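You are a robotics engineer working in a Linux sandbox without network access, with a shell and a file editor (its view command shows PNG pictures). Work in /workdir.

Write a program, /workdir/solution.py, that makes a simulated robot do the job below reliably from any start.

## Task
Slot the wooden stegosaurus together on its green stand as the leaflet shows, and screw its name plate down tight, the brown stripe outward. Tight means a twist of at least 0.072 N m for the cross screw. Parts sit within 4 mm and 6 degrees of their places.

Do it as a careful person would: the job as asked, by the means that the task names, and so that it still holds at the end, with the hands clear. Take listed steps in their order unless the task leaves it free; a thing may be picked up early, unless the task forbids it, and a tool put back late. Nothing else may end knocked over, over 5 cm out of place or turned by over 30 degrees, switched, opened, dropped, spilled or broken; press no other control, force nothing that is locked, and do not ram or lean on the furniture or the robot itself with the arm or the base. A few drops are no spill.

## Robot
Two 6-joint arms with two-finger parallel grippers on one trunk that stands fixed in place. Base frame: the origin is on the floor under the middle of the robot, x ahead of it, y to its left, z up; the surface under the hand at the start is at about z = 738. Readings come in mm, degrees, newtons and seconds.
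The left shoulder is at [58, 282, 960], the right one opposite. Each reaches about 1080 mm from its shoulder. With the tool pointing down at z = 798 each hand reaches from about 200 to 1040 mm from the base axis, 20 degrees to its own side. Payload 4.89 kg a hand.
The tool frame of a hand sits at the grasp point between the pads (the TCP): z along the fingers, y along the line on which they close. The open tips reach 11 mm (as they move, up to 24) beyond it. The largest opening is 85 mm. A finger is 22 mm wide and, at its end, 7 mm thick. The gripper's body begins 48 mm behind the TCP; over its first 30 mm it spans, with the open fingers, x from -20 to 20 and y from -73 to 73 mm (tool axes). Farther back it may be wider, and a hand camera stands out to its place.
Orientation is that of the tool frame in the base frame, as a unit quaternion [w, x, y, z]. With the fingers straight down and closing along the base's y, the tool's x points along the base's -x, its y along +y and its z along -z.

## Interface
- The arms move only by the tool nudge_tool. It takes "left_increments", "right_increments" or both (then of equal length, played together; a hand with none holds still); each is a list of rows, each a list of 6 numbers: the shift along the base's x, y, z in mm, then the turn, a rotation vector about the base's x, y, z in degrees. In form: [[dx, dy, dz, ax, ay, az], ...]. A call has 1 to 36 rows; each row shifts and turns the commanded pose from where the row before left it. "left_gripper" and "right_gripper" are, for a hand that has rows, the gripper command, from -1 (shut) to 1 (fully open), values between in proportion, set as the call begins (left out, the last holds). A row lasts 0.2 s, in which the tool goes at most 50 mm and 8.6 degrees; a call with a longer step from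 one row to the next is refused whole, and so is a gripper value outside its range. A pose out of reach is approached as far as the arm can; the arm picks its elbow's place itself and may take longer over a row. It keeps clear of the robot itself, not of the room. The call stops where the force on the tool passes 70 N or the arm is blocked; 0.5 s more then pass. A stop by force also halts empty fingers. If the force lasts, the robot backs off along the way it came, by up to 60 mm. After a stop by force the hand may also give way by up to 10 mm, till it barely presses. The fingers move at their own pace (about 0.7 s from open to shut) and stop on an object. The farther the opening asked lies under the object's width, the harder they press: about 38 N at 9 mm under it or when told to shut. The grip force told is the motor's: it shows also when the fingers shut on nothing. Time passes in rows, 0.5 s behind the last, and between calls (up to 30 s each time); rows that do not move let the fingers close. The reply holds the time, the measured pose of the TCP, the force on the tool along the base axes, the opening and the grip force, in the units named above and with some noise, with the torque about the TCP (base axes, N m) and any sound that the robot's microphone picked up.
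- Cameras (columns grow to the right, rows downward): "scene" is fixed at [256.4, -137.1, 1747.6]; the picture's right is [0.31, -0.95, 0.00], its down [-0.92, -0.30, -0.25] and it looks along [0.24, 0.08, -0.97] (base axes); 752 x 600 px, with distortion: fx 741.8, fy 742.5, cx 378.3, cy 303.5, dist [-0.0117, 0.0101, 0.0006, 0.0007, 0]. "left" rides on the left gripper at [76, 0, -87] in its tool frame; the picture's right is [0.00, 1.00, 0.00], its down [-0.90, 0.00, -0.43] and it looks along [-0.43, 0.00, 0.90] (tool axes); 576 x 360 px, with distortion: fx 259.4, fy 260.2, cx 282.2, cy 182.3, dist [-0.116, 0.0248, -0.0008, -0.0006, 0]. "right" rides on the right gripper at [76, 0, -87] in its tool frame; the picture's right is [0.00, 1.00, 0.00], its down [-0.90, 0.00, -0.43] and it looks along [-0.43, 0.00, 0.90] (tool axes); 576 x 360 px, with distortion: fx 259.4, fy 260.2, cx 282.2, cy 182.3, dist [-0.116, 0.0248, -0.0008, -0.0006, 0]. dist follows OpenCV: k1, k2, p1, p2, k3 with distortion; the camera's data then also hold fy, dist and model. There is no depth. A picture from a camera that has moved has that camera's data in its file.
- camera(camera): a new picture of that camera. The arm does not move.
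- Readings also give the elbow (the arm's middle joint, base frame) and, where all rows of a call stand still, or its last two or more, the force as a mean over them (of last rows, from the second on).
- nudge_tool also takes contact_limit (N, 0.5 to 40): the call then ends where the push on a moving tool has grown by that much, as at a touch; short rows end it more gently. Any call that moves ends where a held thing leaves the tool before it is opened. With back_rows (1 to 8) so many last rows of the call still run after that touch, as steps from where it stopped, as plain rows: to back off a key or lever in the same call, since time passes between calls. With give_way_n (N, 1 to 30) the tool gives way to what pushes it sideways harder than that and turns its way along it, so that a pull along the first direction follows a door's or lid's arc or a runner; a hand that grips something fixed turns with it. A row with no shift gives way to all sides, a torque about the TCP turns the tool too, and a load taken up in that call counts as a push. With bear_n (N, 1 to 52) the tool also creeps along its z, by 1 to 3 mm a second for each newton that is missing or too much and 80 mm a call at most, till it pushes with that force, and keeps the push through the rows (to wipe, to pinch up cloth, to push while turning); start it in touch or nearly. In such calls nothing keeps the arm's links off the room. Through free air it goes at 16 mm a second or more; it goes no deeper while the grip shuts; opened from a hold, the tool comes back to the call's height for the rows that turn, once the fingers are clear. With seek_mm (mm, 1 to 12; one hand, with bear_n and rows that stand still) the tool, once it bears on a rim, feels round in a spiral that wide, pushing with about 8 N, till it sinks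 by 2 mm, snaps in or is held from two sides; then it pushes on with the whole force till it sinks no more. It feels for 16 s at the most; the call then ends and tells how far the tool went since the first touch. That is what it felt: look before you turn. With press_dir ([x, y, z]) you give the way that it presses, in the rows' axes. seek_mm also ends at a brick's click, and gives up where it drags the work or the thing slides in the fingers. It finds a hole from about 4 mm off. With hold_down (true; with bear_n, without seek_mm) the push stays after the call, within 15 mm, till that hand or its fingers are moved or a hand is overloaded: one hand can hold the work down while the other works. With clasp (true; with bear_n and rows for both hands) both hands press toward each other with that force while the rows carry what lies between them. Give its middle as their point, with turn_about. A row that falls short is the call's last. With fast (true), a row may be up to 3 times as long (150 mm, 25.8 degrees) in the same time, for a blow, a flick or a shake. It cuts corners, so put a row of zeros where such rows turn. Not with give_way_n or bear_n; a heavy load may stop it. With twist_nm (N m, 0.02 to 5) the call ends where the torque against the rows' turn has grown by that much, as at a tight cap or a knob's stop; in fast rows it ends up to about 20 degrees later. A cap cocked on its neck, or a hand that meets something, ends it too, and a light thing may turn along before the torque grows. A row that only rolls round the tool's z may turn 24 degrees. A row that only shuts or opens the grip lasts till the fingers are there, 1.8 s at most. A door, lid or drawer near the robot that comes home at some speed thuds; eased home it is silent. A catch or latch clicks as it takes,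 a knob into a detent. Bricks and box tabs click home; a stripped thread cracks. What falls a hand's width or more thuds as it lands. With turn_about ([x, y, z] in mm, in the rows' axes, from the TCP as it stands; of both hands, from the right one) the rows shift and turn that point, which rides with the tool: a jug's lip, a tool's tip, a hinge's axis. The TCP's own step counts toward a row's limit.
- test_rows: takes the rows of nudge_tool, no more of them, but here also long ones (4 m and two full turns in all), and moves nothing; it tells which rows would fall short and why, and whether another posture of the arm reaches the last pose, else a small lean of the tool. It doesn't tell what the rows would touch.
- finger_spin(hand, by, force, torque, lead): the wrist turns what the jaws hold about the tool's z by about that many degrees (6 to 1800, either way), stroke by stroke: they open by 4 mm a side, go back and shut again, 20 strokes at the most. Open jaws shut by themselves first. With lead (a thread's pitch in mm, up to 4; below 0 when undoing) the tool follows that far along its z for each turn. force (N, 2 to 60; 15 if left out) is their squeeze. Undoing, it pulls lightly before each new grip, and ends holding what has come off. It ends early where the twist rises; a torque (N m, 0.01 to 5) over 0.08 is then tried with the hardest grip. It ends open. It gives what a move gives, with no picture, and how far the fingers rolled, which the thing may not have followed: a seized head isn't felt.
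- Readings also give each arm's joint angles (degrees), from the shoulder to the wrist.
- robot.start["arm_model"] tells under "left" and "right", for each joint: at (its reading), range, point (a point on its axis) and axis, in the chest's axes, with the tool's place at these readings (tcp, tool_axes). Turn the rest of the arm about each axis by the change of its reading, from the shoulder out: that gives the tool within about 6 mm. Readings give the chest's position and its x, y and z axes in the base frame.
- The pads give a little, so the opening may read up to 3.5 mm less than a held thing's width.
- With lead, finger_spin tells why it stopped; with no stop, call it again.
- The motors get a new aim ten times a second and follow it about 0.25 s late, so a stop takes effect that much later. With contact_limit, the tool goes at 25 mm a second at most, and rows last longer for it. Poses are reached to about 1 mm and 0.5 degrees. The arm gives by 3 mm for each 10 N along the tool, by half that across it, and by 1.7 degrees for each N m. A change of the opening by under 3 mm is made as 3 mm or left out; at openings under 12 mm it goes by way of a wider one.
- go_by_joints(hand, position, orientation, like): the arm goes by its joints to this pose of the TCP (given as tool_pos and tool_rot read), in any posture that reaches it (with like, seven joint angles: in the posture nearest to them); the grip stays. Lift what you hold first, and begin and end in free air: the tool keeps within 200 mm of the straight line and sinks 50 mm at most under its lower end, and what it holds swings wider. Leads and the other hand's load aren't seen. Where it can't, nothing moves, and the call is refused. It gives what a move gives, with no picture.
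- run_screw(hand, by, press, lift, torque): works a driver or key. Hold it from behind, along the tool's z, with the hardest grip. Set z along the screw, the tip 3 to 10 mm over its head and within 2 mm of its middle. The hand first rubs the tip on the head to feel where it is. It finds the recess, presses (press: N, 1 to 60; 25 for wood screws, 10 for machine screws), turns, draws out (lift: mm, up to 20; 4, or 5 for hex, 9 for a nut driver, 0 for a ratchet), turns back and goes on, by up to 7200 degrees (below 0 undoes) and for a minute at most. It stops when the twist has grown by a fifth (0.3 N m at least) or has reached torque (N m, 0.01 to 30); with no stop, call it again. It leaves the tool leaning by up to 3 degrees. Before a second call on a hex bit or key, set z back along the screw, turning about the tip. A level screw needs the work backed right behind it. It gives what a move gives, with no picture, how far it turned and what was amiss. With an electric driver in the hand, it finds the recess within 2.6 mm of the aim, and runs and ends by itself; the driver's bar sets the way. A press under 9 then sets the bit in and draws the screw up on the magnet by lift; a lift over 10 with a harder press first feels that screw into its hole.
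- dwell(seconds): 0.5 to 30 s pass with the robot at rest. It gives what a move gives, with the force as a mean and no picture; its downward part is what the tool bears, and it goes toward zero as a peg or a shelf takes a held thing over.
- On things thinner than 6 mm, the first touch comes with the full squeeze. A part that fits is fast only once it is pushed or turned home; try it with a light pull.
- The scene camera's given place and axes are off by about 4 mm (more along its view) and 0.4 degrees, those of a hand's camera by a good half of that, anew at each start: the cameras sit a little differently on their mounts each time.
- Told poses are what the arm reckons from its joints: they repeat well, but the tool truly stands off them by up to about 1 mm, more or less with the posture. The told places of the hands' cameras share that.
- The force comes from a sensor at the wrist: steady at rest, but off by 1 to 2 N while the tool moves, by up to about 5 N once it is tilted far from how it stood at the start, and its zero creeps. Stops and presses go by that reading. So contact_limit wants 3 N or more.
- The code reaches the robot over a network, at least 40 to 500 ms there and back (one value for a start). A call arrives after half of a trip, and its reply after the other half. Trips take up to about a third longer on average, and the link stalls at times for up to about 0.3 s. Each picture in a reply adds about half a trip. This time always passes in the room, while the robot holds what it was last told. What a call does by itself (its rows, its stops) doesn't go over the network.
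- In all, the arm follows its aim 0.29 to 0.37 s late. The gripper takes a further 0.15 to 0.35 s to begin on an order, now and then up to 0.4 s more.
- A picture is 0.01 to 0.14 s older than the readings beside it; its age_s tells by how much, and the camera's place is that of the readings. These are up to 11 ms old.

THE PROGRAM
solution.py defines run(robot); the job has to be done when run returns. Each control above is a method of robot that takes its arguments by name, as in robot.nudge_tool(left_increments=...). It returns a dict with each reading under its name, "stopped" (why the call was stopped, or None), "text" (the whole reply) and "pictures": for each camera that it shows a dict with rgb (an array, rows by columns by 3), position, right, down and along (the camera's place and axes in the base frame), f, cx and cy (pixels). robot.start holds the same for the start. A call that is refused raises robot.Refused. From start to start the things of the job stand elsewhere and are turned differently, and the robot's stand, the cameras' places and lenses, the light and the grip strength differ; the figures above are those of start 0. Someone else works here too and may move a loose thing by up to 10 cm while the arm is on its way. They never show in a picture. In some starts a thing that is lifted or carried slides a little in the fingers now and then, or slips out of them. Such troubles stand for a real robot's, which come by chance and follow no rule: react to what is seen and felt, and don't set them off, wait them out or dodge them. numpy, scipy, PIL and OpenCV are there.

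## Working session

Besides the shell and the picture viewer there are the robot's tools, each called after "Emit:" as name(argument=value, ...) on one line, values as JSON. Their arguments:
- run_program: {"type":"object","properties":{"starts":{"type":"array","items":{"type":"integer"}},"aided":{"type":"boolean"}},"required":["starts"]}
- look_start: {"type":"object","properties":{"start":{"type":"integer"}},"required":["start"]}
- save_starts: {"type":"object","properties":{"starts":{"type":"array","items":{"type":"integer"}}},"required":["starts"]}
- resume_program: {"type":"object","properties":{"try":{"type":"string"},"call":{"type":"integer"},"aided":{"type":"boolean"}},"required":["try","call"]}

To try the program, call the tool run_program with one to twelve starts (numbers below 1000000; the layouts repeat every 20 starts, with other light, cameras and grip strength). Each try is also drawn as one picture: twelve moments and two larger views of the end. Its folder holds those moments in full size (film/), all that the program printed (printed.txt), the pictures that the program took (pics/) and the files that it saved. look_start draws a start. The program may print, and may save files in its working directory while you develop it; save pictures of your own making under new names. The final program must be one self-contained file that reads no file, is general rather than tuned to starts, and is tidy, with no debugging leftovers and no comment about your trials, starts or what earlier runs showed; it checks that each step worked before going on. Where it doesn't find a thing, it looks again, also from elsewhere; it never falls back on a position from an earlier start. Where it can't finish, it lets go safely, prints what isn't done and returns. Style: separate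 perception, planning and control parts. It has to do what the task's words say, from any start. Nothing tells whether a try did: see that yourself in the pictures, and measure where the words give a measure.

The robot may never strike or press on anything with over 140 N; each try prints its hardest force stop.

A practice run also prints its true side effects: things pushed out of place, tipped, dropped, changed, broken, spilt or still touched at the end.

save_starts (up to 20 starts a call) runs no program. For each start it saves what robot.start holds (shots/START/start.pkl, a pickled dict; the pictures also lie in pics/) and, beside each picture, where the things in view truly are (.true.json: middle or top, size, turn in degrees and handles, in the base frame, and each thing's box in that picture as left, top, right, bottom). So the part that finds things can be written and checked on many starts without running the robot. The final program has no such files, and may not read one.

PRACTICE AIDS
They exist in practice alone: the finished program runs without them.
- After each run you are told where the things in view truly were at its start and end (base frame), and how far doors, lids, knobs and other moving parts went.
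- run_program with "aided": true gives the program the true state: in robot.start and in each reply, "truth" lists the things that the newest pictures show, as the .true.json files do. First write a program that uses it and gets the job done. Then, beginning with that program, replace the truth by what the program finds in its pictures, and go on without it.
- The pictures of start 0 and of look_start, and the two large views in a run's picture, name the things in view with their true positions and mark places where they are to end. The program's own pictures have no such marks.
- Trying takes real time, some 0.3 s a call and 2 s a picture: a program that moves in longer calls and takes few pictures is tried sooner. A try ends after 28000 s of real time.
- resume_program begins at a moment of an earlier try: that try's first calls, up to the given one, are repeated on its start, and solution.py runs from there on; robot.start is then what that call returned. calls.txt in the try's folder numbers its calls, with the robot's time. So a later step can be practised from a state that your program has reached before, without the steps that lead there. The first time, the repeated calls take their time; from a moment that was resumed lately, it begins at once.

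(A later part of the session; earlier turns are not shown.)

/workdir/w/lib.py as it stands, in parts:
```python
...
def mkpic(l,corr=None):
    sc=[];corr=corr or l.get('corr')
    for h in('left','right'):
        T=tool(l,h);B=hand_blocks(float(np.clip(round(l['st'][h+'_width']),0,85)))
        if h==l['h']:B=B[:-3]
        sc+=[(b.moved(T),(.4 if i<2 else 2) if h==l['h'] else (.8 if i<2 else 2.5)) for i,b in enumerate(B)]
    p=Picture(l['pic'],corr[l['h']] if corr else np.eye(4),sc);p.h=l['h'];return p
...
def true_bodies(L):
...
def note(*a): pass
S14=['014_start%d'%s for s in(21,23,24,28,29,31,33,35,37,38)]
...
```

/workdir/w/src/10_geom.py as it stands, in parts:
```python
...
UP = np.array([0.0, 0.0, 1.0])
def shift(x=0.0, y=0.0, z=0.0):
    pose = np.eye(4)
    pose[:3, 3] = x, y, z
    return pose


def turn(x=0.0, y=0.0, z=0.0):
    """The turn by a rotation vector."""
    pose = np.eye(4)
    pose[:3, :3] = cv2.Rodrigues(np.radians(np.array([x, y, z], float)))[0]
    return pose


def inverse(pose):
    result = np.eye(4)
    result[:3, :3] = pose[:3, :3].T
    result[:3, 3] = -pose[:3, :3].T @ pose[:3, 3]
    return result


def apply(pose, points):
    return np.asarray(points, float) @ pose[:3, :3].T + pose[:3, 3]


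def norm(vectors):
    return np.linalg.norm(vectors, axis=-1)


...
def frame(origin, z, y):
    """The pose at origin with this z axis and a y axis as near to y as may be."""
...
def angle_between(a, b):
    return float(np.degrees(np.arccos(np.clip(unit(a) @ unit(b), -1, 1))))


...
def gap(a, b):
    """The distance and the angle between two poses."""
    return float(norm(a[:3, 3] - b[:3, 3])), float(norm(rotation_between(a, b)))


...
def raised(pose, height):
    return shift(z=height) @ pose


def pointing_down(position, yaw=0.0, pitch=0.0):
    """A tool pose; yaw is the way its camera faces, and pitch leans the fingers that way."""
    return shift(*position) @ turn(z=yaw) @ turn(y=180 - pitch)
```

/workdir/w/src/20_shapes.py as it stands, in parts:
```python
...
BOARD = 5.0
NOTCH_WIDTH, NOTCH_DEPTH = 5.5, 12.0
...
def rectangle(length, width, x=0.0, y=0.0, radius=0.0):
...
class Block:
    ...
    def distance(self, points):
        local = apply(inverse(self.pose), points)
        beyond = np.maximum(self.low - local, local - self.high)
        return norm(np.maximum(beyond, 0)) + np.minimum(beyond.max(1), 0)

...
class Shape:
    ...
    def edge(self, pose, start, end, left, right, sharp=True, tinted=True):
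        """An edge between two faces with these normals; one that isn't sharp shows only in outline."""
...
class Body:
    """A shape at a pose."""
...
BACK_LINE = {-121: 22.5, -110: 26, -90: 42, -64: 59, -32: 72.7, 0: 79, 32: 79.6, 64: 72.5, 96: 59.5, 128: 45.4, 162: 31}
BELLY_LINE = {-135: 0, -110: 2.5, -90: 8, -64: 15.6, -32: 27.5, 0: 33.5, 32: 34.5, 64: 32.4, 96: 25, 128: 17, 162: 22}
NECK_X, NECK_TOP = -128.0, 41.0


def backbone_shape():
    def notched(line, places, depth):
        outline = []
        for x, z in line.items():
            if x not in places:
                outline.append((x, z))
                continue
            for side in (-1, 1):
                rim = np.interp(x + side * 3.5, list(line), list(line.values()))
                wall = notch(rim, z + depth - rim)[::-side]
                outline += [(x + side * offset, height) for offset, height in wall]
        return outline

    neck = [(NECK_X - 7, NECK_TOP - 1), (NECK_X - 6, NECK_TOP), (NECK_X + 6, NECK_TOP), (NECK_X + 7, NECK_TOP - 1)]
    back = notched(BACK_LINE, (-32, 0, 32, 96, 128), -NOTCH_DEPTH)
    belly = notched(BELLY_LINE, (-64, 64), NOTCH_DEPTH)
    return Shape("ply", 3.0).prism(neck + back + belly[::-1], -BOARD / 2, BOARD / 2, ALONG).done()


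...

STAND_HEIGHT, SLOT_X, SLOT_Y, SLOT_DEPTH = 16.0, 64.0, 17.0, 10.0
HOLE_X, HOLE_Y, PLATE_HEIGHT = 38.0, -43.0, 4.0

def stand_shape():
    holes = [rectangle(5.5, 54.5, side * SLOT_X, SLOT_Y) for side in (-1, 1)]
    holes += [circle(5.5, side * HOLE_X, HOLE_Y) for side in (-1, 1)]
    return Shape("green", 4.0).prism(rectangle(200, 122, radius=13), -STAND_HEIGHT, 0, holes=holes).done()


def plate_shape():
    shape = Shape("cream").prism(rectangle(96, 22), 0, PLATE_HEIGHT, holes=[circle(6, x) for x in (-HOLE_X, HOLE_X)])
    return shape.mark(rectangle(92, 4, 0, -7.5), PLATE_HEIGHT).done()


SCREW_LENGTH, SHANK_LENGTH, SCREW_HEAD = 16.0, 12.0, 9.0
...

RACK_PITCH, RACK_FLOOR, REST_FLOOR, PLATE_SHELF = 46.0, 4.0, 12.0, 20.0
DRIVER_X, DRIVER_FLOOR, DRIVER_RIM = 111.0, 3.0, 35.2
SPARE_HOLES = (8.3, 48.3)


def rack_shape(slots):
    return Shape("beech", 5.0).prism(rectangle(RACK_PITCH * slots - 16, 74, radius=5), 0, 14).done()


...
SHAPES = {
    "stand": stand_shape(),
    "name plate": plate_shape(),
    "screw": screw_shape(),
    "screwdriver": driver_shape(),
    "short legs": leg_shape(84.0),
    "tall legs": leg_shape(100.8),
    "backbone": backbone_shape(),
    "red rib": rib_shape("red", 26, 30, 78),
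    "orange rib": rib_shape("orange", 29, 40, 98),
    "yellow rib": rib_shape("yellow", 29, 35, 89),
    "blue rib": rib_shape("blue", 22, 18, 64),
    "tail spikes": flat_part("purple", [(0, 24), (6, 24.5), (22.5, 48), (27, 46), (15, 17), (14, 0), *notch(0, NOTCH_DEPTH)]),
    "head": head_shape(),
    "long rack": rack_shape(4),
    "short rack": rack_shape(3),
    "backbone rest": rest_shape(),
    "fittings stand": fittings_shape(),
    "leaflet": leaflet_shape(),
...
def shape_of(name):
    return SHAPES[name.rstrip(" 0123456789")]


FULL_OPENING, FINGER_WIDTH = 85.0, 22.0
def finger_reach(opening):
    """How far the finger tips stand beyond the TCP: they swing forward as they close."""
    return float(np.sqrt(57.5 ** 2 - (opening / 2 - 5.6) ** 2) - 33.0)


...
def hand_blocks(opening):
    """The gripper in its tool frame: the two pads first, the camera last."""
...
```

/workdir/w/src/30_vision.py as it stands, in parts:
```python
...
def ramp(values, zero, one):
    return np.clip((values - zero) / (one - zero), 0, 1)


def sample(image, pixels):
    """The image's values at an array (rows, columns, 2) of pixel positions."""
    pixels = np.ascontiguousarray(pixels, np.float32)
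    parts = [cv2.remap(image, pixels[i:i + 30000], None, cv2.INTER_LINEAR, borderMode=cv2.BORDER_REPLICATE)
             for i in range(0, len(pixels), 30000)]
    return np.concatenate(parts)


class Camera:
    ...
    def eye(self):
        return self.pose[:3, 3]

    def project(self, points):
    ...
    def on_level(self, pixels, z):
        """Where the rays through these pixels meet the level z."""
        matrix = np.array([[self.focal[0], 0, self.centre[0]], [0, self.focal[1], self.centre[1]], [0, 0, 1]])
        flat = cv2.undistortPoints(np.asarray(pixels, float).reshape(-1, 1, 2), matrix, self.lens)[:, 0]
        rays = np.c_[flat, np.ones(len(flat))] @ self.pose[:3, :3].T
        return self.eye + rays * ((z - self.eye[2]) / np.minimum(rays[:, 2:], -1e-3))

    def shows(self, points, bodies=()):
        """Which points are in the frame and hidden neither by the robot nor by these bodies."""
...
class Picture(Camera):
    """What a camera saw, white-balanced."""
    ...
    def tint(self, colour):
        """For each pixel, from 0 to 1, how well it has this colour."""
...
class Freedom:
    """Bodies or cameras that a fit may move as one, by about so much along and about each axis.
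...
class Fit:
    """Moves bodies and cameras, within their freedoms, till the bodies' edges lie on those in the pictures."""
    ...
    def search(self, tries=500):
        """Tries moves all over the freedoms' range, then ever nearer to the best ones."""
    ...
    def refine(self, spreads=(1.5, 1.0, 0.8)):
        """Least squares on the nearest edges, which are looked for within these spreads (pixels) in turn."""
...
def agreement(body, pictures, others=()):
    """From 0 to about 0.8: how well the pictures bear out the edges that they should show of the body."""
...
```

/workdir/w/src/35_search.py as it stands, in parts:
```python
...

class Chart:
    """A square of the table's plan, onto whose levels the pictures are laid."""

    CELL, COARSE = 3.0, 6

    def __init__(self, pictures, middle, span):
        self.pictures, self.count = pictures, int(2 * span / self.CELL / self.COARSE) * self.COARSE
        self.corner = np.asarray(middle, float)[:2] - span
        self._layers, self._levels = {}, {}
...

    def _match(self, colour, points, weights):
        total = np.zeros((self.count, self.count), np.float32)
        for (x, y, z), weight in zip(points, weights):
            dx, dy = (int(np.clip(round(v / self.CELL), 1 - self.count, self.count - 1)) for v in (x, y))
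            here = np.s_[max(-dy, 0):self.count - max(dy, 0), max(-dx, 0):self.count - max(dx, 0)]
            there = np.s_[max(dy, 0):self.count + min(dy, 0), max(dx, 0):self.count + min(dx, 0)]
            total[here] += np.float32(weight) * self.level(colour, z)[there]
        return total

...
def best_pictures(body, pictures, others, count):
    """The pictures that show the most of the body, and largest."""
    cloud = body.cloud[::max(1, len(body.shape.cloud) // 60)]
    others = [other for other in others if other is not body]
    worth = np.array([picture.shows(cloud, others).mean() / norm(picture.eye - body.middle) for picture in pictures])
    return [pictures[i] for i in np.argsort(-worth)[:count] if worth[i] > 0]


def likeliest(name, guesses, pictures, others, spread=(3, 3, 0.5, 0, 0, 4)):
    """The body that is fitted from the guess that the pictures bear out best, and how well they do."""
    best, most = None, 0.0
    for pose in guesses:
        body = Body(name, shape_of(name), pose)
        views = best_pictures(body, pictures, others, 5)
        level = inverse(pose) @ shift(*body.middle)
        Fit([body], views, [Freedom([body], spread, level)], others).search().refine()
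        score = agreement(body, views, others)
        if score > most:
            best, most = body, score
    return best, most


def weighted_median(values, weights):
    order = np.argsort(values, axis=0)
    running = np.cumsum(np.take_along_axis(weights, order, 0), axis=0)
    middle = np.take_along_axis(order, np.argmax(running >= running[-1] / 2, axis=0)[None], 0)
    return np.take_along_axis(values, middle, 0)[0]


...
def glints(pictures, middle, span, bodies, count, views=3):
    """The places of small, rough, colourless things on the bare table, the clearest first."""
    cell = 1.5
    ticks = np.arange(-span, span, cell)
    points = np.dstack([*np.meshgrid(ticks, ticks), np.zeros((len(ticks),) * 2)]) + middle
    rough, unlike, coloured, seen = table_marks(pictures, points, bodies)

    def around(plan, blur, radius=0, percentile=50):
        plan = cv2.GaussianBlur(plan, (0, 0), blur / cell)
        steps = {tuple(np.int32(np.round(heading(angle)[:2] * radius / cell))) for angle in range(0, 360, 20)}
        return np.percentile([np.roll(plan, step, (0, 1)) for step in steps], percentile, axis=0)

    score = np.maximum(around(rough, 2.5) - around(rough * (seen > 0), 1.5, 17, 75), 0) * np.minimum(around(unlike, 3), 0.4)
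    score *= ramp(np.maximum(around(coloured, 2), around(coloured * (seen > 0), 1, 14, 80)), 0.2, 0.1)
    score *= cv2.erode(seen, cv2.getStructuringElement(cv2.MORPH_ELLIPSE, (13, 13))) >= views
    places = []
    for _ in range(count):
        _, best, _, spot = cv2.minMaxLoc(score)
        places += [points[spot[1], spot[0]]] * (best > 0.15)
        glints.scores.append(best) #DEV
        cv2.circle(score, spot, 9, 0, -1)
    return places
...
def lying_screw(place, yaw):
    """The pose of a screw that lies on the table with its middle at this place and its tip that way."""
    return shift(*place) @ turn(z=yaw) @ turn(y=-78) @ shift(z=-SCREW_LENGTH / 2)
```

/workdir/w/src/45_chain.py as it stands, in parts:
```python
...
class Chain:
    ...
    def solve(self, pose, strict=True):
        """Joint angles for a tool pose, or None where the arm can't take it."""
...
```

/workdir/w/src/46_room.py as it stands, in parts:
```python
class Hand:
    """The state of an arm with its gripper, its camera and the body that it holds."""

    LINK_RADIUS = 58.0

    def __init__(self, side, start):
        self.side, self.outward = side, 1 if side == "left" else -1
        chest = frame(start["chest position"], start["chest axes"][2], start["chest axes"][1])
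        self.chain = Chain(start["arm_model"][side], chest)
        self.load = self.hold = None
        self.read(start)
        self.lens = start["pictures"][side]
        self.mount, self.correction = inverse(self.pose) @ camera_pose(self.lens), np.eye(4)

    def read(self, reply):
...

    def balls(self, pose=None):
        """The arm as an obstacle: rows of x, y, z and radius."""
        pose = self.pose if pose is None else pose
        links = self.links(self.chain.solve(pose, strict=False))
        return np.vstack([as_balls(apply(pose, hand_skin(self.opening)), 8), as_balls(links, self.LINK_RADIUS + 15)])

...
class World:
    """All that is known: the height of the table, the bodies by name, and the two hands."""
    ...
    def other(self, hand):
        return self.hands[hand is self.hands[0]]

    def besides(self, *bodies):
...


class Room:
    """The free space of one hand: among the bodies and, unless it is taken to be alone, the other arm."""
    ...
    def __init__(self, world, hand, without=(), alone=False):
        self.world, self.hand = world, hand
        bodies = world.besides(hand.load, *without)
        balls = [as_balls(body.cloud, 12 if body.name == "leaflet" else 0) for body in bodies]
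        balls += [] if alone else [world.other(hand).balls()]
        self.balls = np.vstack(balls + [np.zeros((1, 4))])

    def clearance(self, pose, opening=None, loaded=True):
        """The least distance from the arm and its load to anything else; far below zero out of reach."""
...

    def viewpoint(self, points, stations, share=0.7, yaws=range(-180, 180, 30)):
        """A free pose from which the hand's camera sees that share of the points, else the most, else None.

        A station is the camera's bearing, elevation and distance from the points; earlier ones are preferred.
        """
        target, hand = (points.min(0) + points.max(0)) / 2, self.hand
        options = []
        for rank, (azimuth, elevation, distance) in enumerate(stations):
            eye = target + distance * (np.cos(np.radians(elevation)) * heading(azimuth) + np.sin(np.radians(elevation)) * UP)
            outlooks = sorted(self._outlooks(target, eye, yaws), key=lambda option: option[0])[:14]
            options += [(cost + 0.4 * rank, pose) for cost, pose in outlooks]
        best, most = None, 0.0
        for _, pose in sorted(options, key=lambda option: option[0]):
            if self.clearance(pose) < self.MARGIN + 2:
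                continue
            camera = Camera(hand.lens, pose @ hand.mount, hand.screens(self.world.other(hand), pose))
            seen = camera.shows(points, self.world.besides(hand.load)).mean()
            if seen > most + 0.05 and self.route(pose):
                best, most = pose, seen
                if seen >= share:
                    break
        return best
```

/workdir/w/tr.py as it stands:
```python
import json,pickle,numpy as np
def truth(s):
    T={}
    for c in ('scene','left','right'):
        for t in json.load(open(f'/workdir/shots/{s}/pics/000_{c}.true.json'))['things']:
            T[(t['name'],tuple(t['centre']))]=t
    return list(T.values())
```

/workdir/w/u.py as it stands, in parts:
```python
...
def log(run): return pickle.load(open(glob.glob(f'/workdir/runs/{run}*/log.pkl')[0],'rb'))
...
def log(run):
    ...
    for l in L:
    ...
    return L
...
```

```bash
cd /workdir/w; python - <<'E'
s=open('src/35_search.py').read()
a=s.index('def likeliest');b=s.index('def weighted_median')
s=s[:a]+'''def evidence(body, pictures, others):
    """From 0 to about 0.7: how well the pictures bear out the body's edges and its colour."""
    shape, score = body.shape, agreement(body, pictures, others)
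    if not shape.colour or not score:
        return score
    points = apply(body.pose, shape.faces if shape.tinted.all() else shape.points[shape.tinted])
    tints = [sample(p.tint(shape.colour), p.project(points)[None])[0, p.shows(points, {body, *others})] for p in pictures]
    return score * float(ramp(np.concatenate(tints + [[0]]).mean(), 0.08, 0.4))


def likeliest(name, guesses, pictures, others, spread=(3, 3, 0.5, 0, 0, 4)):
    """The body that is fitted from the guess that the pictures bear out best, and how well they do."""
    best, most = None, 0.0
    for pose in guesses:
        body = Body(name, shape_of(name), pose)
        views = best_pictures(body, pictures, others, 5)
        level = inverse(pose) @ shift(*body.middle)
        Fit([body], views, [Freedom([body], spread, level)], others).search().refine()
        score = evidence(body, views, others)
        if score > most and not any(overlap(body, other) for other in others):
            best, most = body, score
    return best, most


def overlap(body, other):
    """Whether most of the body lies inside the other one."""
    if norm(body.middle - other.middle) > other.shape.radius:
        return False
    points = apply(inverse(other.pose), body.cloud)
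    return np.mean(np.min([block.distance(points) for block in other.shape.blocks], axis=0) < 1.5) > 0.8


def distinct(shape, poses):
    """The poses without those at which the shape fills much the same space as at an earlier one."""
    kept = []
    for pose in poses:
        cloud = apply(pose, shape.cloud[::7])
        if all(cdist(cloud, apply(other, shape.cloud)).min(1).max() > 7 for other in kept):
            kept.append(pose)
    return kept


def stripe_contrast(plate, pictures, others):
    """How much darker the plate is where its stripe should be than along its other long edge."""
    lines = [apply(plate.pose, [(x, y, PLATE_HEIGHT) for x in range(-44, 45, 4)]) for y in (-STRIPE_Y, STRIPE_Y)]
    ratios = [[0.0]]
    for picture in pictures:
        stripe, plain = (sample(picture.rgb, picture.project(line)[None])[0, :, 1] + 1 for line in lines)
        ratios.append(np.log(plain / stripe)[picture.shows(lines[0], others) & picture.shows(lines[1], others)])
    return float(np.median(np.concatenate(ratios)))


def right_way_round(plate, pictures, others):
    """The plate's pose with its stripe where the pictures show it; with none in sight it lies face down."""
    contrast = stripe_contrast(plate, best_pictures(plate, pictures, others, 4), others)
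    if abs(contrast) < 0.15:
        return plate.pose @ shift(z=PLATE_HEIGHT) @ turn(x=180)
    return plate.pose if contrast > 0 else plate.pose @ turn(z=180)


def green_patches(pictures, level):
    """The middles of the green patches that may be the stand, the likeliest first."""
    patches = []
    for picture in pictures:
        for outline in cv2.findContours(np.uint8(picture.tint("green") > 0.5), cv2.RETR_EXTERNAL, cv2.CHAIN_APPROX_NONE)[0]:
            plan = picture.on_level(outline[:, 0], level)
            share = cv2.contourArea(np.float32(plan[:, :2])) / (STAND_LENGTH * STAND_WIDTH)
            if len(outline) > 40 and 0.15 < share < 1.5 and 200 < plan[:, 0].mean() < 1100:
                patches.append((abs(share - 1), plan.mean(0)))
    return [middle for _, middle in sorted(patches, key=lambda patch: patch[0])]


'''+s[b:]
s=s.replace('''    score = np.maximum(around(rough, 2.5) - around(rough * (seen > 0), 1.5, 17, 75), 0) * np.minimum(around(unlike, 3), 0.4)
''','''    score = np.maximum(np.minimum(around(rough, 2.5), 4.5) - around(rough * (seen > 0), 1.5, 17, 80), 0)
    score *= np.minimum(around(unlike, 3), 0.3) / (1 + 3 * around(unlike * (seen > 0), 1, 14, 80))
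''')
s+='''

def resting_poses(name, level, fallen):
    """The poses, but for place and yaw, in which a thing is set out on the table, or lies on a level after a fall."""
    if not fallen:
        heights = {"stand": STAND_HEIGHT, "backbone": REST_FLOOR, "screwdriver": DRIVER_FLOOR, "name plate": PLATE_SHELF}
        return [shift(z=level + heights.get(name, RACK_FLOOR * (name in RACKED)))]
    turns = {"backbone": [turn(x=90), turn(x=-90)], "head": [turn(x=angle) for angle in (0, 90, -90, 180)] + [turn(y=90)],
             "screwdriver": [turn(y=80)], "name plate": [turn()]}.get(name, [turn(y=90)])
    return [shift(z=level - apply(pose, shape_of(name).points)[:, 2].min()) @ pose for pose in turns]


def hints(name, bodies):
    """Where a thing is likely to be, given the holders and the held things that are known."""
    def slots(count):
        return RACK_PITCH * (np.arange(count) - (count - 1) / 2)

    offsets = {}
    if name in RACKS:
        offsets = {part: [shift(x, 0, -RACK_FLOOR) for x in slots(RACKS[name])] for part in RACKED}
    elif name in RACKED:
        offsets = {rack: [shift(x, 0, RACK_FLOOR) for x in slots(count)] for rack, count in RACKS.items()}
    elif name == "backbone rest":
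        offsets = {"backbone": [shift(z=-REST_FLOOR)]}
    elif name == "fittings stand":
        offsets = {"screwdriver": [turn(z=yaw) @ shift(-DRIVER_X, 0, -DRIVER_FLOOR) for yaw in range(0, 360, 8)]}
    elif name == "name plate":
        offsets = {"fittings stand": [shift(PLATE_X, 0, PLATE_SHELF) @ turn(z=yaw) for yaw in (0, 180)]}
    return [bodies[other].pose @ offset for other in offsets if other in bodies for offset in offsets[other]]


def find(name, chart, world, fallen=False):
    """The body of that name, if the chart's pictures show it."""
    shape, others = shape_of(name), world.besides(world.bodies.get(name))
    guesses = sorted(hints(name, world.bodies), key=lambda pose: -chart.fill(shape, pose))
    best, most = likeliest(name, distinct(shape, guesses[:16])[:4], chart.pictures, others)
    levels = [(world.table, False)] + [(world.table, True), (world.table + STAND_HEIGHT, True)] * fallen
    for level, lying in levels:
        for rest in resting_poses(name, level, lying):
            if most < SURE:
                spread = (3, 3, 4, 7, 7, 5) if lying else (3, 3, 0.5, 0, 0, 4)
                body, score = likeliest(name, distinct(shape, chart.guesses(shape, rest, 8))[:5], chart.pictures, others, spread)
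                best, most = (body, score) if score > most else (best, most)
    note("find", name, most, best and best.pose) #DEV
    if most < LIKELY:
        return None
    if name == "name plate":
        best.pose = right_way_round(best, chart.pictures, others)
    return best


def find_stand(picture, near, table):
    """The stand in a picture from a camera that isn't calibrated yet, over a table of uncertain height."""
    guesses = Chart([picture], near, 300).guesses(SHAPES["stand"], shift(z=table + STAND_HEIGHT), 4)
    stand, _ = likeliest("stand", guesses, [picture], [], (4, 4, 12, 0, 0, 3))
    if stand:
        stand, score = likeliest("stand", [stand.pose, stand.pose @ turn(z=180)], [picture], [], (3, 3, 6, 0, 0, 2))
        note("stand", score, stand.pose) #DEV
        if score > LIKELY:
            return stand
    return None


def calibrate(stand, pictures):
    """Fits the stand and the mount of the camera that took the pictures; gives the mount's correction, or None."""
    fit = Fit([stand], pictures, [Freedom([stand], (3, 3, 6, 0, 0, 2)), Freedom(pictures, (2, 2, 3, 0.3, 0.3, 0.3), separately=True)])
    fit.search().refine((4, 3, 2, 1.5, 1))
    turned = Body("stand", stand.shape, stand.pose @ turn(z=180))
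    if agreement(turned, pictures) > agreement(stand, pictures):
        stand.pose = turned.pose
    fit.refine((1, 0.8, 0.8))
    note("calibrated", stand.pose, inverse(pictures[0].told) @ pictures[0].pose, np.array([agreement(stand, [p]) for p in pictures])) #DEV
    if min(agreement(stand, [picture]) for picture in pictures) < LIKELY:
        return None
    return inverse(pictures[0].told) @ pictures[0].pose


def sight_in(hand, own, watching, group, world, loose=()):
    """Fits what the hand holds, and the group of bodies that it is bound for, as the hand's own camera has them.

    Gives the evidence for the load and for the group's first body.
    """
    load, others, pictures = hand.load, world.besides(), own + watching
    pads = inverse(hand.hold) @ shift(z=finger_reach(hand.opening) - 6)
    for scale in (1, 2.5):
        Fit(group[:1], pictures, [Freedom(group, scale * np.array([2, 2, 0.3, 0, 0, 1]))], others).search().refine((1.5,))
        if evidence(group[0], pictures, others) > SURE:
            break
    freedoms = [Freedom(group, (1.5, 1.5, 1, 0.2, 0.2, 0.7))] + [Freedom([p], (1, 1, 1, 0.3, 0.3, 0.3)) for p in watching]
    Fit(group[:1], pictures, freedoms, others).refine((2, 1.2))
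    trials = []
    for scale in (0.5, 1.5, 4):
        load.pose = hand.pose @ hand.hold
        slide = Freedom([load], scale * np.array([2, 0, 2, 0, 4, 0]), pads)
        Fit([load], pictures, [slide], others).search().search().refine()
        trials.append((evidence(load, pictures, others) - 0.015 * scale, load.pose))
        if trials[-1][0] > SURE:
            break
    load.pose = max(trials, key=lambda trial: trial[0])[1]
    freedoms += [Freedom([load], (1, 0.3, 1, 0.5, 2, 0.5), pads)] + [Freedom([body], (0.4, 0.4, 0.5, 0.7, 0.7, 0.5)) for body in loose]
    Fit([load, group[0], *loose], pictures, freedoms, others).refine((1.2, 0.8, 0.7))
    note("sighted", load.name, inverse(pads) @ inverse(hand.hold) @ inverse(hand.pose) @ load.pose @ pads, np.array([t[0] for t in trials]), np.array([evidence(b, [p], others) for b in (load, group[0]) for p in pictures])) #DEV
    hand.hold = inverse(hand.pose) @ load.pose
    return evidence(load, pictures, others), evidence(group[0], pictures, others)
'''
s=s.replace('''class Chart:''','''# Evidence from which a thing is taken to be where it was fitted, and from which no other place is tried.
LIKELY, SURE = 0.24, 0.38


class Chart:''')
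s=s.replace('''    def _match(self''','''    def fill(self, shape, pose):
        """The share of the shape at this pose that has its colour."""
        points = apply(pose, shape.faces[::max(1, len(shape.faces) // 40)])
        cells = np.clip(np.int32(np.round((points[:, :2] - self.corner) / self.CELL)), 0, self.count - 1)
        return np.mean([self.level(shape.colour, z)[row, column] for (column, row), z in zip(cells, points[:, 2])])

    def _match(self''')
open('src/35_search.py','w').write(s)
s=open('src/20_shapes.py').read()
s=s.replace('STAND_HEIGHT, SLOT_X, SLOT_Y, SLOT_DEPTH = 16.0, 64.0, 17.0, 10.0\nHOLE_X, HOLE_Y, PLATE_HEIGHT = 38.0, -43.0, 4.0','STAND_LENGTH, STAND_WIDTH, STAND_HEIGHT = 200.0, 122.0, 16.0\nSLOT_X, SLOT_Y, SLOT_DEPTH = 64.0, 17.0, 10.0\nHOLE_X, HOLE_Y, PLATE_HEIGHT, STRIPE_Y = 38.0, -43.0, 4.0, 7.5')
s=s.replace('rectangle(200, 122,','rectangle(STAND_LENGTH, STAND_WIDTH,').replace('0, -7.5)','0, -STRIPE_Y)')
s=s.replace('RACK_PITCH, RACK_FLOOR, REST_FLOOR, PLATE_SHELF = 46.0, 4.0, 12.0, 20.0','RACK_PITCH, RACK_FLOOR, REST_FLOOR, PLATE_X, PLATE_SHELF = 46.0, 4.0, 12.0, -96.6, 20.0')
s=s.replace('''    "long rack": rack_shape(4),
    "short rack": rack_shape(3),
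''','''    **{name: rack_shape(slots) for name, slots in RACKS.items()},
''').replace('SPARE_HOLES = (8.3, 48.3)\n','''SPARE_HOLES = (8.3, 48.3)
RACKS = {"long rack": 4, "short rack": 3}
RACKED = ("orange rib", "yellow rib", "red rib", "blue rib", "tail spikes", "tall legs", "short legs")
''')
open('src/20_shapes.py','w').write(s)
s=open('src/46_room.py').read()
s=s.replace('self.load = self.hold = None','self.load = self.hold = self.bound = None')
s=s.replace('''    def balls(self, pose=None):
        """The arm as an obstacle: rows of x, y, z and radius."""
        pose = self.pose if pose is None else pose
''','''    def balls(self, pose):
        """The arm as an obstacle: rows of x, y, z and radius."""
''').replace('''        balls += [] if alone else [world.other(hand).balls()]
''','''        other = world.other(hand)
        balls += [other.balls(pose) for pose in (other.pose, other.bound) if pose is not None and not alone]
''').replace('"""The state of an arm with its gripper, its camera and the body that it holds."""','"""The state of an arm: its gripper, its camera, its load with that one\'s pose in the tool frame, and where it is bound."""')
s=s.replace('stations, share=0.7, yaws=range(-180, 180, 30)):','stations, subject=None, share=0.7, yaws=range(-180, 180, 30)):').replace('self.world.besides(hand.load)).mean()','self.world.besides(subject)).mean()')
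open('src/46_room.py','w').write(s)
E
cat > src/47_plan.py <<'E'


class Grip:
    """A way to hold a part: the tool's pose in the part's frame. A low one has the tips on what the part lies on."""

    def __init__(self, tool, width, cost=0.0, low=False):
        self.tool, self.width, self.cost, self.low = tool, width, cost, low
        self.opening = float(round(width + 13))


def pinches(spot, approach, closing, width, cost=0.0, rolls=(0,), beyond=8.0, low=False):
    """Grips whose tips reach so far beyond a spot, rolled about it, with the camera on either side."""
    closing, grips = np.array(closing, float), []
    for roll, side in itertools.product(sorted({*rolls, *np.negative(rolls)}), (1, -1)):
        way = turn(*closing * roll)[:3, :3] @ approach
        tool = frame(spot + way * (beyond - finger_reach(width)), way, side * closing)
        grips.append(Grip(tool, width, cost + abs(roll) / 15, low))
    return grips


@functools.cache
def grips_of(name):
    x, y, _ = np.eye(3)
    shape, rolls, grips = shape_of(name), (0, 12, 24, 36, 46), []
    top = shape.box.high[2]
    if name == "backbone":
        for along in (14, -16, 46, -46, 80):
            spot = (along, 0, np.interp(along, list(BACK_LINE), list(BACK_LINE.values())) - 15)
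            grips += pinches(spot, -UP, y, BOARD, abs(along - 14) / 25, rolls)
        for side, (along, height, width) in itertools.product((y, -y), ((16, 56.6, 45.5), (60, 53, 41))):
            grips += pinches((along, 0, height), side, UP, width, 2 + along / 50, beyond=1.8, low=True)
    elif name in RACKED:
        if name == "tail spikes":
            spots = [(0, side * across, height) for across, height in ((16, 33), (19, 38), (21, 41)) for side in (1, -1)]
        else:
            spots = [(0, 0, top - depth) for depth in ((14,) if name.endswith("legs") else (13, 10, 7))]
        for spot in spots:
            grips += pinches(spot, -UP, x, BOARD, (spot[2] - spots[0][2]) / 6, rolls)
        width = 2 * shape.points[shape.points[:, 2] < 9, 1].max()
        for side in (x, -x):
            grips += pinches((0, 0, 4), side, y, width, 2, beyond=1.8, low=True)
    elif name == "head":
        for way in (-UP, UP, x, -x):
            grips += pinches((4, 0, 13), way, y, 22, 0, rolls[:4])
        for way in (-UP, y, -y):
            grips += pinches((0, 0, 8), way, x, 46, 3, rolls[:3], beyond=4)
    elif name == "name plate":
        for way, along in itertools.product((-UP, UP), (0, 30, -30)):
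            grips += pinches((along, 0, PLATE_HEIGHT / 2), way, y, 22, abs(along) / 10, beyond=1.2)
            grips += pinches((along, 0, PLATE_HEIGHT / 2) - 6.5 * way, way, y, 22, 3 + abs(along) / 10, (45,), beyond=0)
    elif name == "screwdriver":
        for closing, width in ((x, 32.5), (y, 34.3)):
            grips += pinches((0, 0, 70), -UP, closing, width)
            for way in (np.cross(closing, UP), np.cross(UP, closing)):
                grips += pinches((0, 0, 44), way, closing, 26.5, 3, beyond=7)
    else:
        lying = inverse(lying_screw([0, 0, 0], 0))
        grips += pinches(apply(lying, (10.5, 0, 0)), -lying[:3, 2], y, 4.0, beyond=2.5, low=True)
        grips += pinches((0, 0, SCREW_LENGTH - 2), -UP, x, SCREW_HEAD, 0, (0, 8, 16), beyond=2.5)
    return sorted(grips, key=lambda grip: grip.cost)


class Seat:
    """Where a part belongs: on which body and at what pose on it.

    The part meets its fit depth above that pose, and has to come straight down from rise above it.
    """

    def __init__(self, base, pose, depth, rise, turns=(0, 180)):
        self.base, self.depth, self.rise = base, depth, rise
        self.poses = [pose @ turn(z=yaw) for yaw in turns]

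    def goals(self, world):
        return [world.bodies[self.base].pose @ pose for pose in self.poses]


def rib_seat(name, along):
    shape = SHAPES[name]
    notch_end = shape.points[np.abs(shape.points[:, 1]) < 2, 2].min()
    return Seat("backbone", shift(along, 0, BACK_LINE[along] - NOTCH_DEPTH - notch_end), NOTCH_DEPTH, notch_end + 26)


ANY_WAY = range(0, 360, 45)
SEATS = {
    "name plate": Seat("stand", shift(0, HOLE_Y), 0, 18, (0,)),
    "screw 1": Seat("stand", shift(-HOLE_X, HOLE_Y, -3), 7, 24, ANY_WAY),
    "screw 2": Seat("stand", shift(HOLE_X, HOLE_Y, -3), 7, 24, ANY_WAY),
    "screwdriver": Seat("fittings stand", shift(DRIVER_X, 0, DRIVER_FLOOR), DRIVER_RIM - DRIVER_FLOOR, 48, ANY_WAY),
    "short legs": Seat("stand", shift(-SLOT_X, SLOT_Y, -SLOT_DEPTH), SLOT_DEPTH, SLOT_DEPTH + 16),
    "tall legs": Seat("stand", shift(SLOT_X, SLOT_Y, -SLOT_DEPTH), SLOT_DEPTH, SLOT_DEPTH + 16),
    "backbone": Seat("stand", shift(0, SLOT_Y, 44.3 - SLOT_DEPTH), NOTCH_DEPTH, 40, (0,)),
    "red rib": rib_seat("red rib", -32),
    "orange rib": rib_seat("orange rib", 0),
    "yellow rib": rib_seat("yellow rib", 32),
    "blue rib": rib_seat("blue rib", 96),
    "tail spikes": rib_seat("tail spikes", 128),
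    "head": Seat("backbone", shift(NECK_X - SOCKET_X, 0, NECK_TOP - SOCKET_DEPTH), SOCKET_DEPTH, SOCKET_DEPTH + 16, (0,)),
}


def access_cost(room, grip, pose, rise):
    """What it costs to have the open hand at a grip on a part at this pose, and to go straight up from there."""
    tool = pose @ grip.tool
    if tool[2, 2] > -0.66 or (grip.low and tool[2, 2] > -0.9):
        return np.inf
    corners = apply(tool, [(side * FINGER_WIDTH / 2, 0, finger_reach(grip.width)) for side in (1, -1)])
    if corners[:, 2].min() < room.world.table - 1.5:
        return np.inf
    least = np.inf
    for height in (2, rise / 3, rise):
        least = min(least, room.clearance(raised(tool, height), grip.opening, loaded=False))
        if least < 0.8:
            return np.inf
    joints = room.hand.chain.solve(raised(tool, rise))
    return 0.4 * max(0.0, 6 - least) + abs(joints[5]) / 200 + ramp(joints[2], 70, 0) + ramp(abs(joints[5]), 140, 170)


class Stage:
    """One hand's share in carrying a part: with this grip, it takes the part to that pose."""

    def __init__(self, hand, grip, pose):
        self.hand, self.grip, self.pose = hand, grip, pose


class Carry:
    """Plans how a part gets from where it is to one of some goals: in one hand, or from hand to hand."""

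    LIFT, STAND_OFF = 40.0, 40.0

    def __init__(self, world, part, goals, rise):
        self.world, self.part, self.goals, self.rise = world, part, goals, rise
        self.rooms = {hand: Room(world, hand, without=[part], alone=True) for hand in world.hands}
        self.options = [(hand, grip) for grip in grips_of(part.name) for hand in world.hands]
        held = [(hand, Grip(inverse(hand.hold), hand.width)) for hand in world.hands if hand.load is part]
        self.firsts = held or self.options
        self.taking, self.putting = functools.cache(self._taking), functools.cache(self._putting)

    def _taking(self, hand, grip):
        return 0.0 if hand.load is self.part else access_cost(self.rooms[hand], grip, self.part.pose, self.LIFT)

    def _putting(self, hand, grip):
        costs = [access_cost(self.rooms[hand], grip, goal, self.rise) for goal in self.goals]
        return min(costs), self.goals[int(np.argmin(costs))]

    def direct(self):
        best, least = None, np.inf
        for hand, grip in self.firsts:
            if grip.cost < least and grip.cost + self.taking(hand, grip) < least:
                cost, goal = self.putting(hand, grip)
                cost += grip.cost + self.taking(hand, grip)
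                best, least = ([Stage(hand, grip, goal)], cost) if cost < least else (best, least)
        return best

    def passed_on(self):
        takers = [option for option in self.firsts if self.taking(*option) < np.inf]
        pairs = [(a[1].cost + b[1].cost + self.taking(*a) + self.putting(*b)[0], *a, *b)
                 for a in takers for b in self.options if a[0] is not b[0] and self.putting(*b)[0] < np.inf]
        for _, giver, first, taker, second in sorted(pairs, key=lambda pair: pair[0])[:60]:
            meeting = self._meeting(giver, first, taker, second) if self._fit_together(first, second) else None
            if meeting is not None:
                return [Stage(giver, first, meeting), Stage(taker, second, self.putting(taker, second)[1])]
        return None

    @staticmethod
    def _fit_together(first, second):
        """Whether both hands can be on the part at once."""
        if not 60 < angle_between(first.tool[:3, 2], second.tool[:3, 2]) < 140:
            return False
        skin = np.vstack([block.skin(5) for block in hand_blocks(first.opening)])
        points = apply(inverse(second.tool) @ first.tool, skin)
        return all(block.distance(points).min() > 1.5 for block in hand_blocks(second.opening))

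    def _meeting(self, giver, first, taker, second):
        """A pose of the part, low over the table if it may be, at which both hands lean in to it from their sides."""
        a, b = first.tool[:3, 2], second.tool[:3, 2]
        in_part = frame((first.tool[:3, 3] + second.tool[:3, 3]) / 2, a + b, giver.outward * (b - a))
        x, y, _ = self.world.bodies["stand"].middle
        for back, height, share, pitch in itertools.product((0, 100, 220), (130, 190, 260), (0.7, 0), (0, 25)):
            pose = pointing_down([max(x - back, 430), share * y, self.world.table + height], 0, pitch) @ inverse(in_part)
            tools = {giver: pose @ first.tool, taker: pose @ second.tool}
            if all(self.rooms[hand].clearance(tools[hand] @ shift(z=-off), grip.opening, loaded=False) > Room.MARGIN + 6
                   for hand, grip in ((giver, first), (taker, second)) for off in (0, self.STAND_OFF)):
                links = [hand.links(hand.chain.solve(tool)) for hand, tool in tools.items()]
                cloud = apply(pose, self.part.shape.cloud[::5])
                free = min(cdist(cloud, self.rooms[giver].balls[:, :3]).min(), cloud[:, 2].min() - self.world.table)
                if cdist(*links).min() > 2 * Hand.LINK_RADIUS + 40 and free > 35:
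                    return pose
        return None
E
python - <<'E'
s=open('/workdir/w/src/20_shapes.py').read()
s=s.replace('NECK_X, NECK_TOP = -128.0, 41.0','NECK_X, NECK_TOP, SOCKET_X, SOCKET_DEPTH = -128.0, 41.0, 11.5, 12.0')
open('/workdir/w/src/20_shapes.py','w').write(s)
E
cat > t8.py <<'E'
from lib import *
import time,sys
C=pickle.load(open('c14.pkl','rb'))
for r in S14[int(sys.argv[1])::2]:
    L=log(r);B=true_bodies(L);P=[mkpic(l,C[r]) for l in L];t=time.time();w=World([]);w.table=B['stand'].pose[2,3]-16;w.bodies['stand']=B['stand']
    ch=Chart(P,B['stand'].middle,480);o=r[-2:]
    for n in ("leaflet","backbone","backbone rest",*RACKED[:5],*RACKS,*RACKED[5:],"screwdriver","fittings stand","name plate","head"):
        b=find(n,ch,w)
        if not b: o+=' NO '+n;continue
        w.bodies[n]=b
        if n not in B: continue
        d,a=gap(b.pose,B[n].pose)
        if 'rib' in n or 'legs' in n or 'rack' in n or 'tail' in n or 'driver' in n: a=min(a,180-a)
        if d>3 or a>3: o+=' %s !%d,%d'%(n,d,a)
    print(o,'%.0fs'%(time.time()-t),flush=True)
E
export OMP_NUM_THREADS=1 OPENBLAS_NUM_THREADS=1; python t8.py 0 & python t8.py 1; wait; python - <<'E'
from lib import *
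from tr import truth
for s in range(20):
    d=pickle.load(open(f'../shots/{s}/start.pkl','rb'));c=[t for t in truth(s) if t['name']=='dinosaur stand'][0]['centre']
    print([int(norm((g-c)[:2])) for g in green_patches([Picture(p) for p in d['pictures'].values()],754)][:3],end=' ')
E
```

```text
23 leaflet !6,0 screwdriver !0,10 19s
21 leaflet !3,0 screwdriver !0,70 20s
28 leaflet !493,172 screwdriver !0,66 18s
24 blue rib !2,3 long rack !436,12 short rack !441,11 screwdriver !0,35 20s
31 leaflet !3,0 screwdriver !1,64 19s
29 leaflet !4,0 screwdriver !0,85 18s
35 leaflet !3,0 long rack !558,45 short rack !542,45 screwdriver !0,26 17s
33 leaflet !5,0 screwdriver !1,48 17s
38 leaflet !4,0 screwdriver !0,68 16s
37 screwdriver !1,55 16s
[7, 1, 45] [5, 4, 40] [3, 8, 32] [17, 20, 16] [12, 15, 49] [18, 10, 22] [8, 4, 41] [13, 17] [7, 1, 30] [3, 16, 67] [5, 5, 11] [5, 10, 499] [5, 9, 12] [15, 29, 20] [10, 11, 25] [4, 3, 6] [5, 9, 4] [2, 49] [2, 9, 652] [7, 13, 33] 
```

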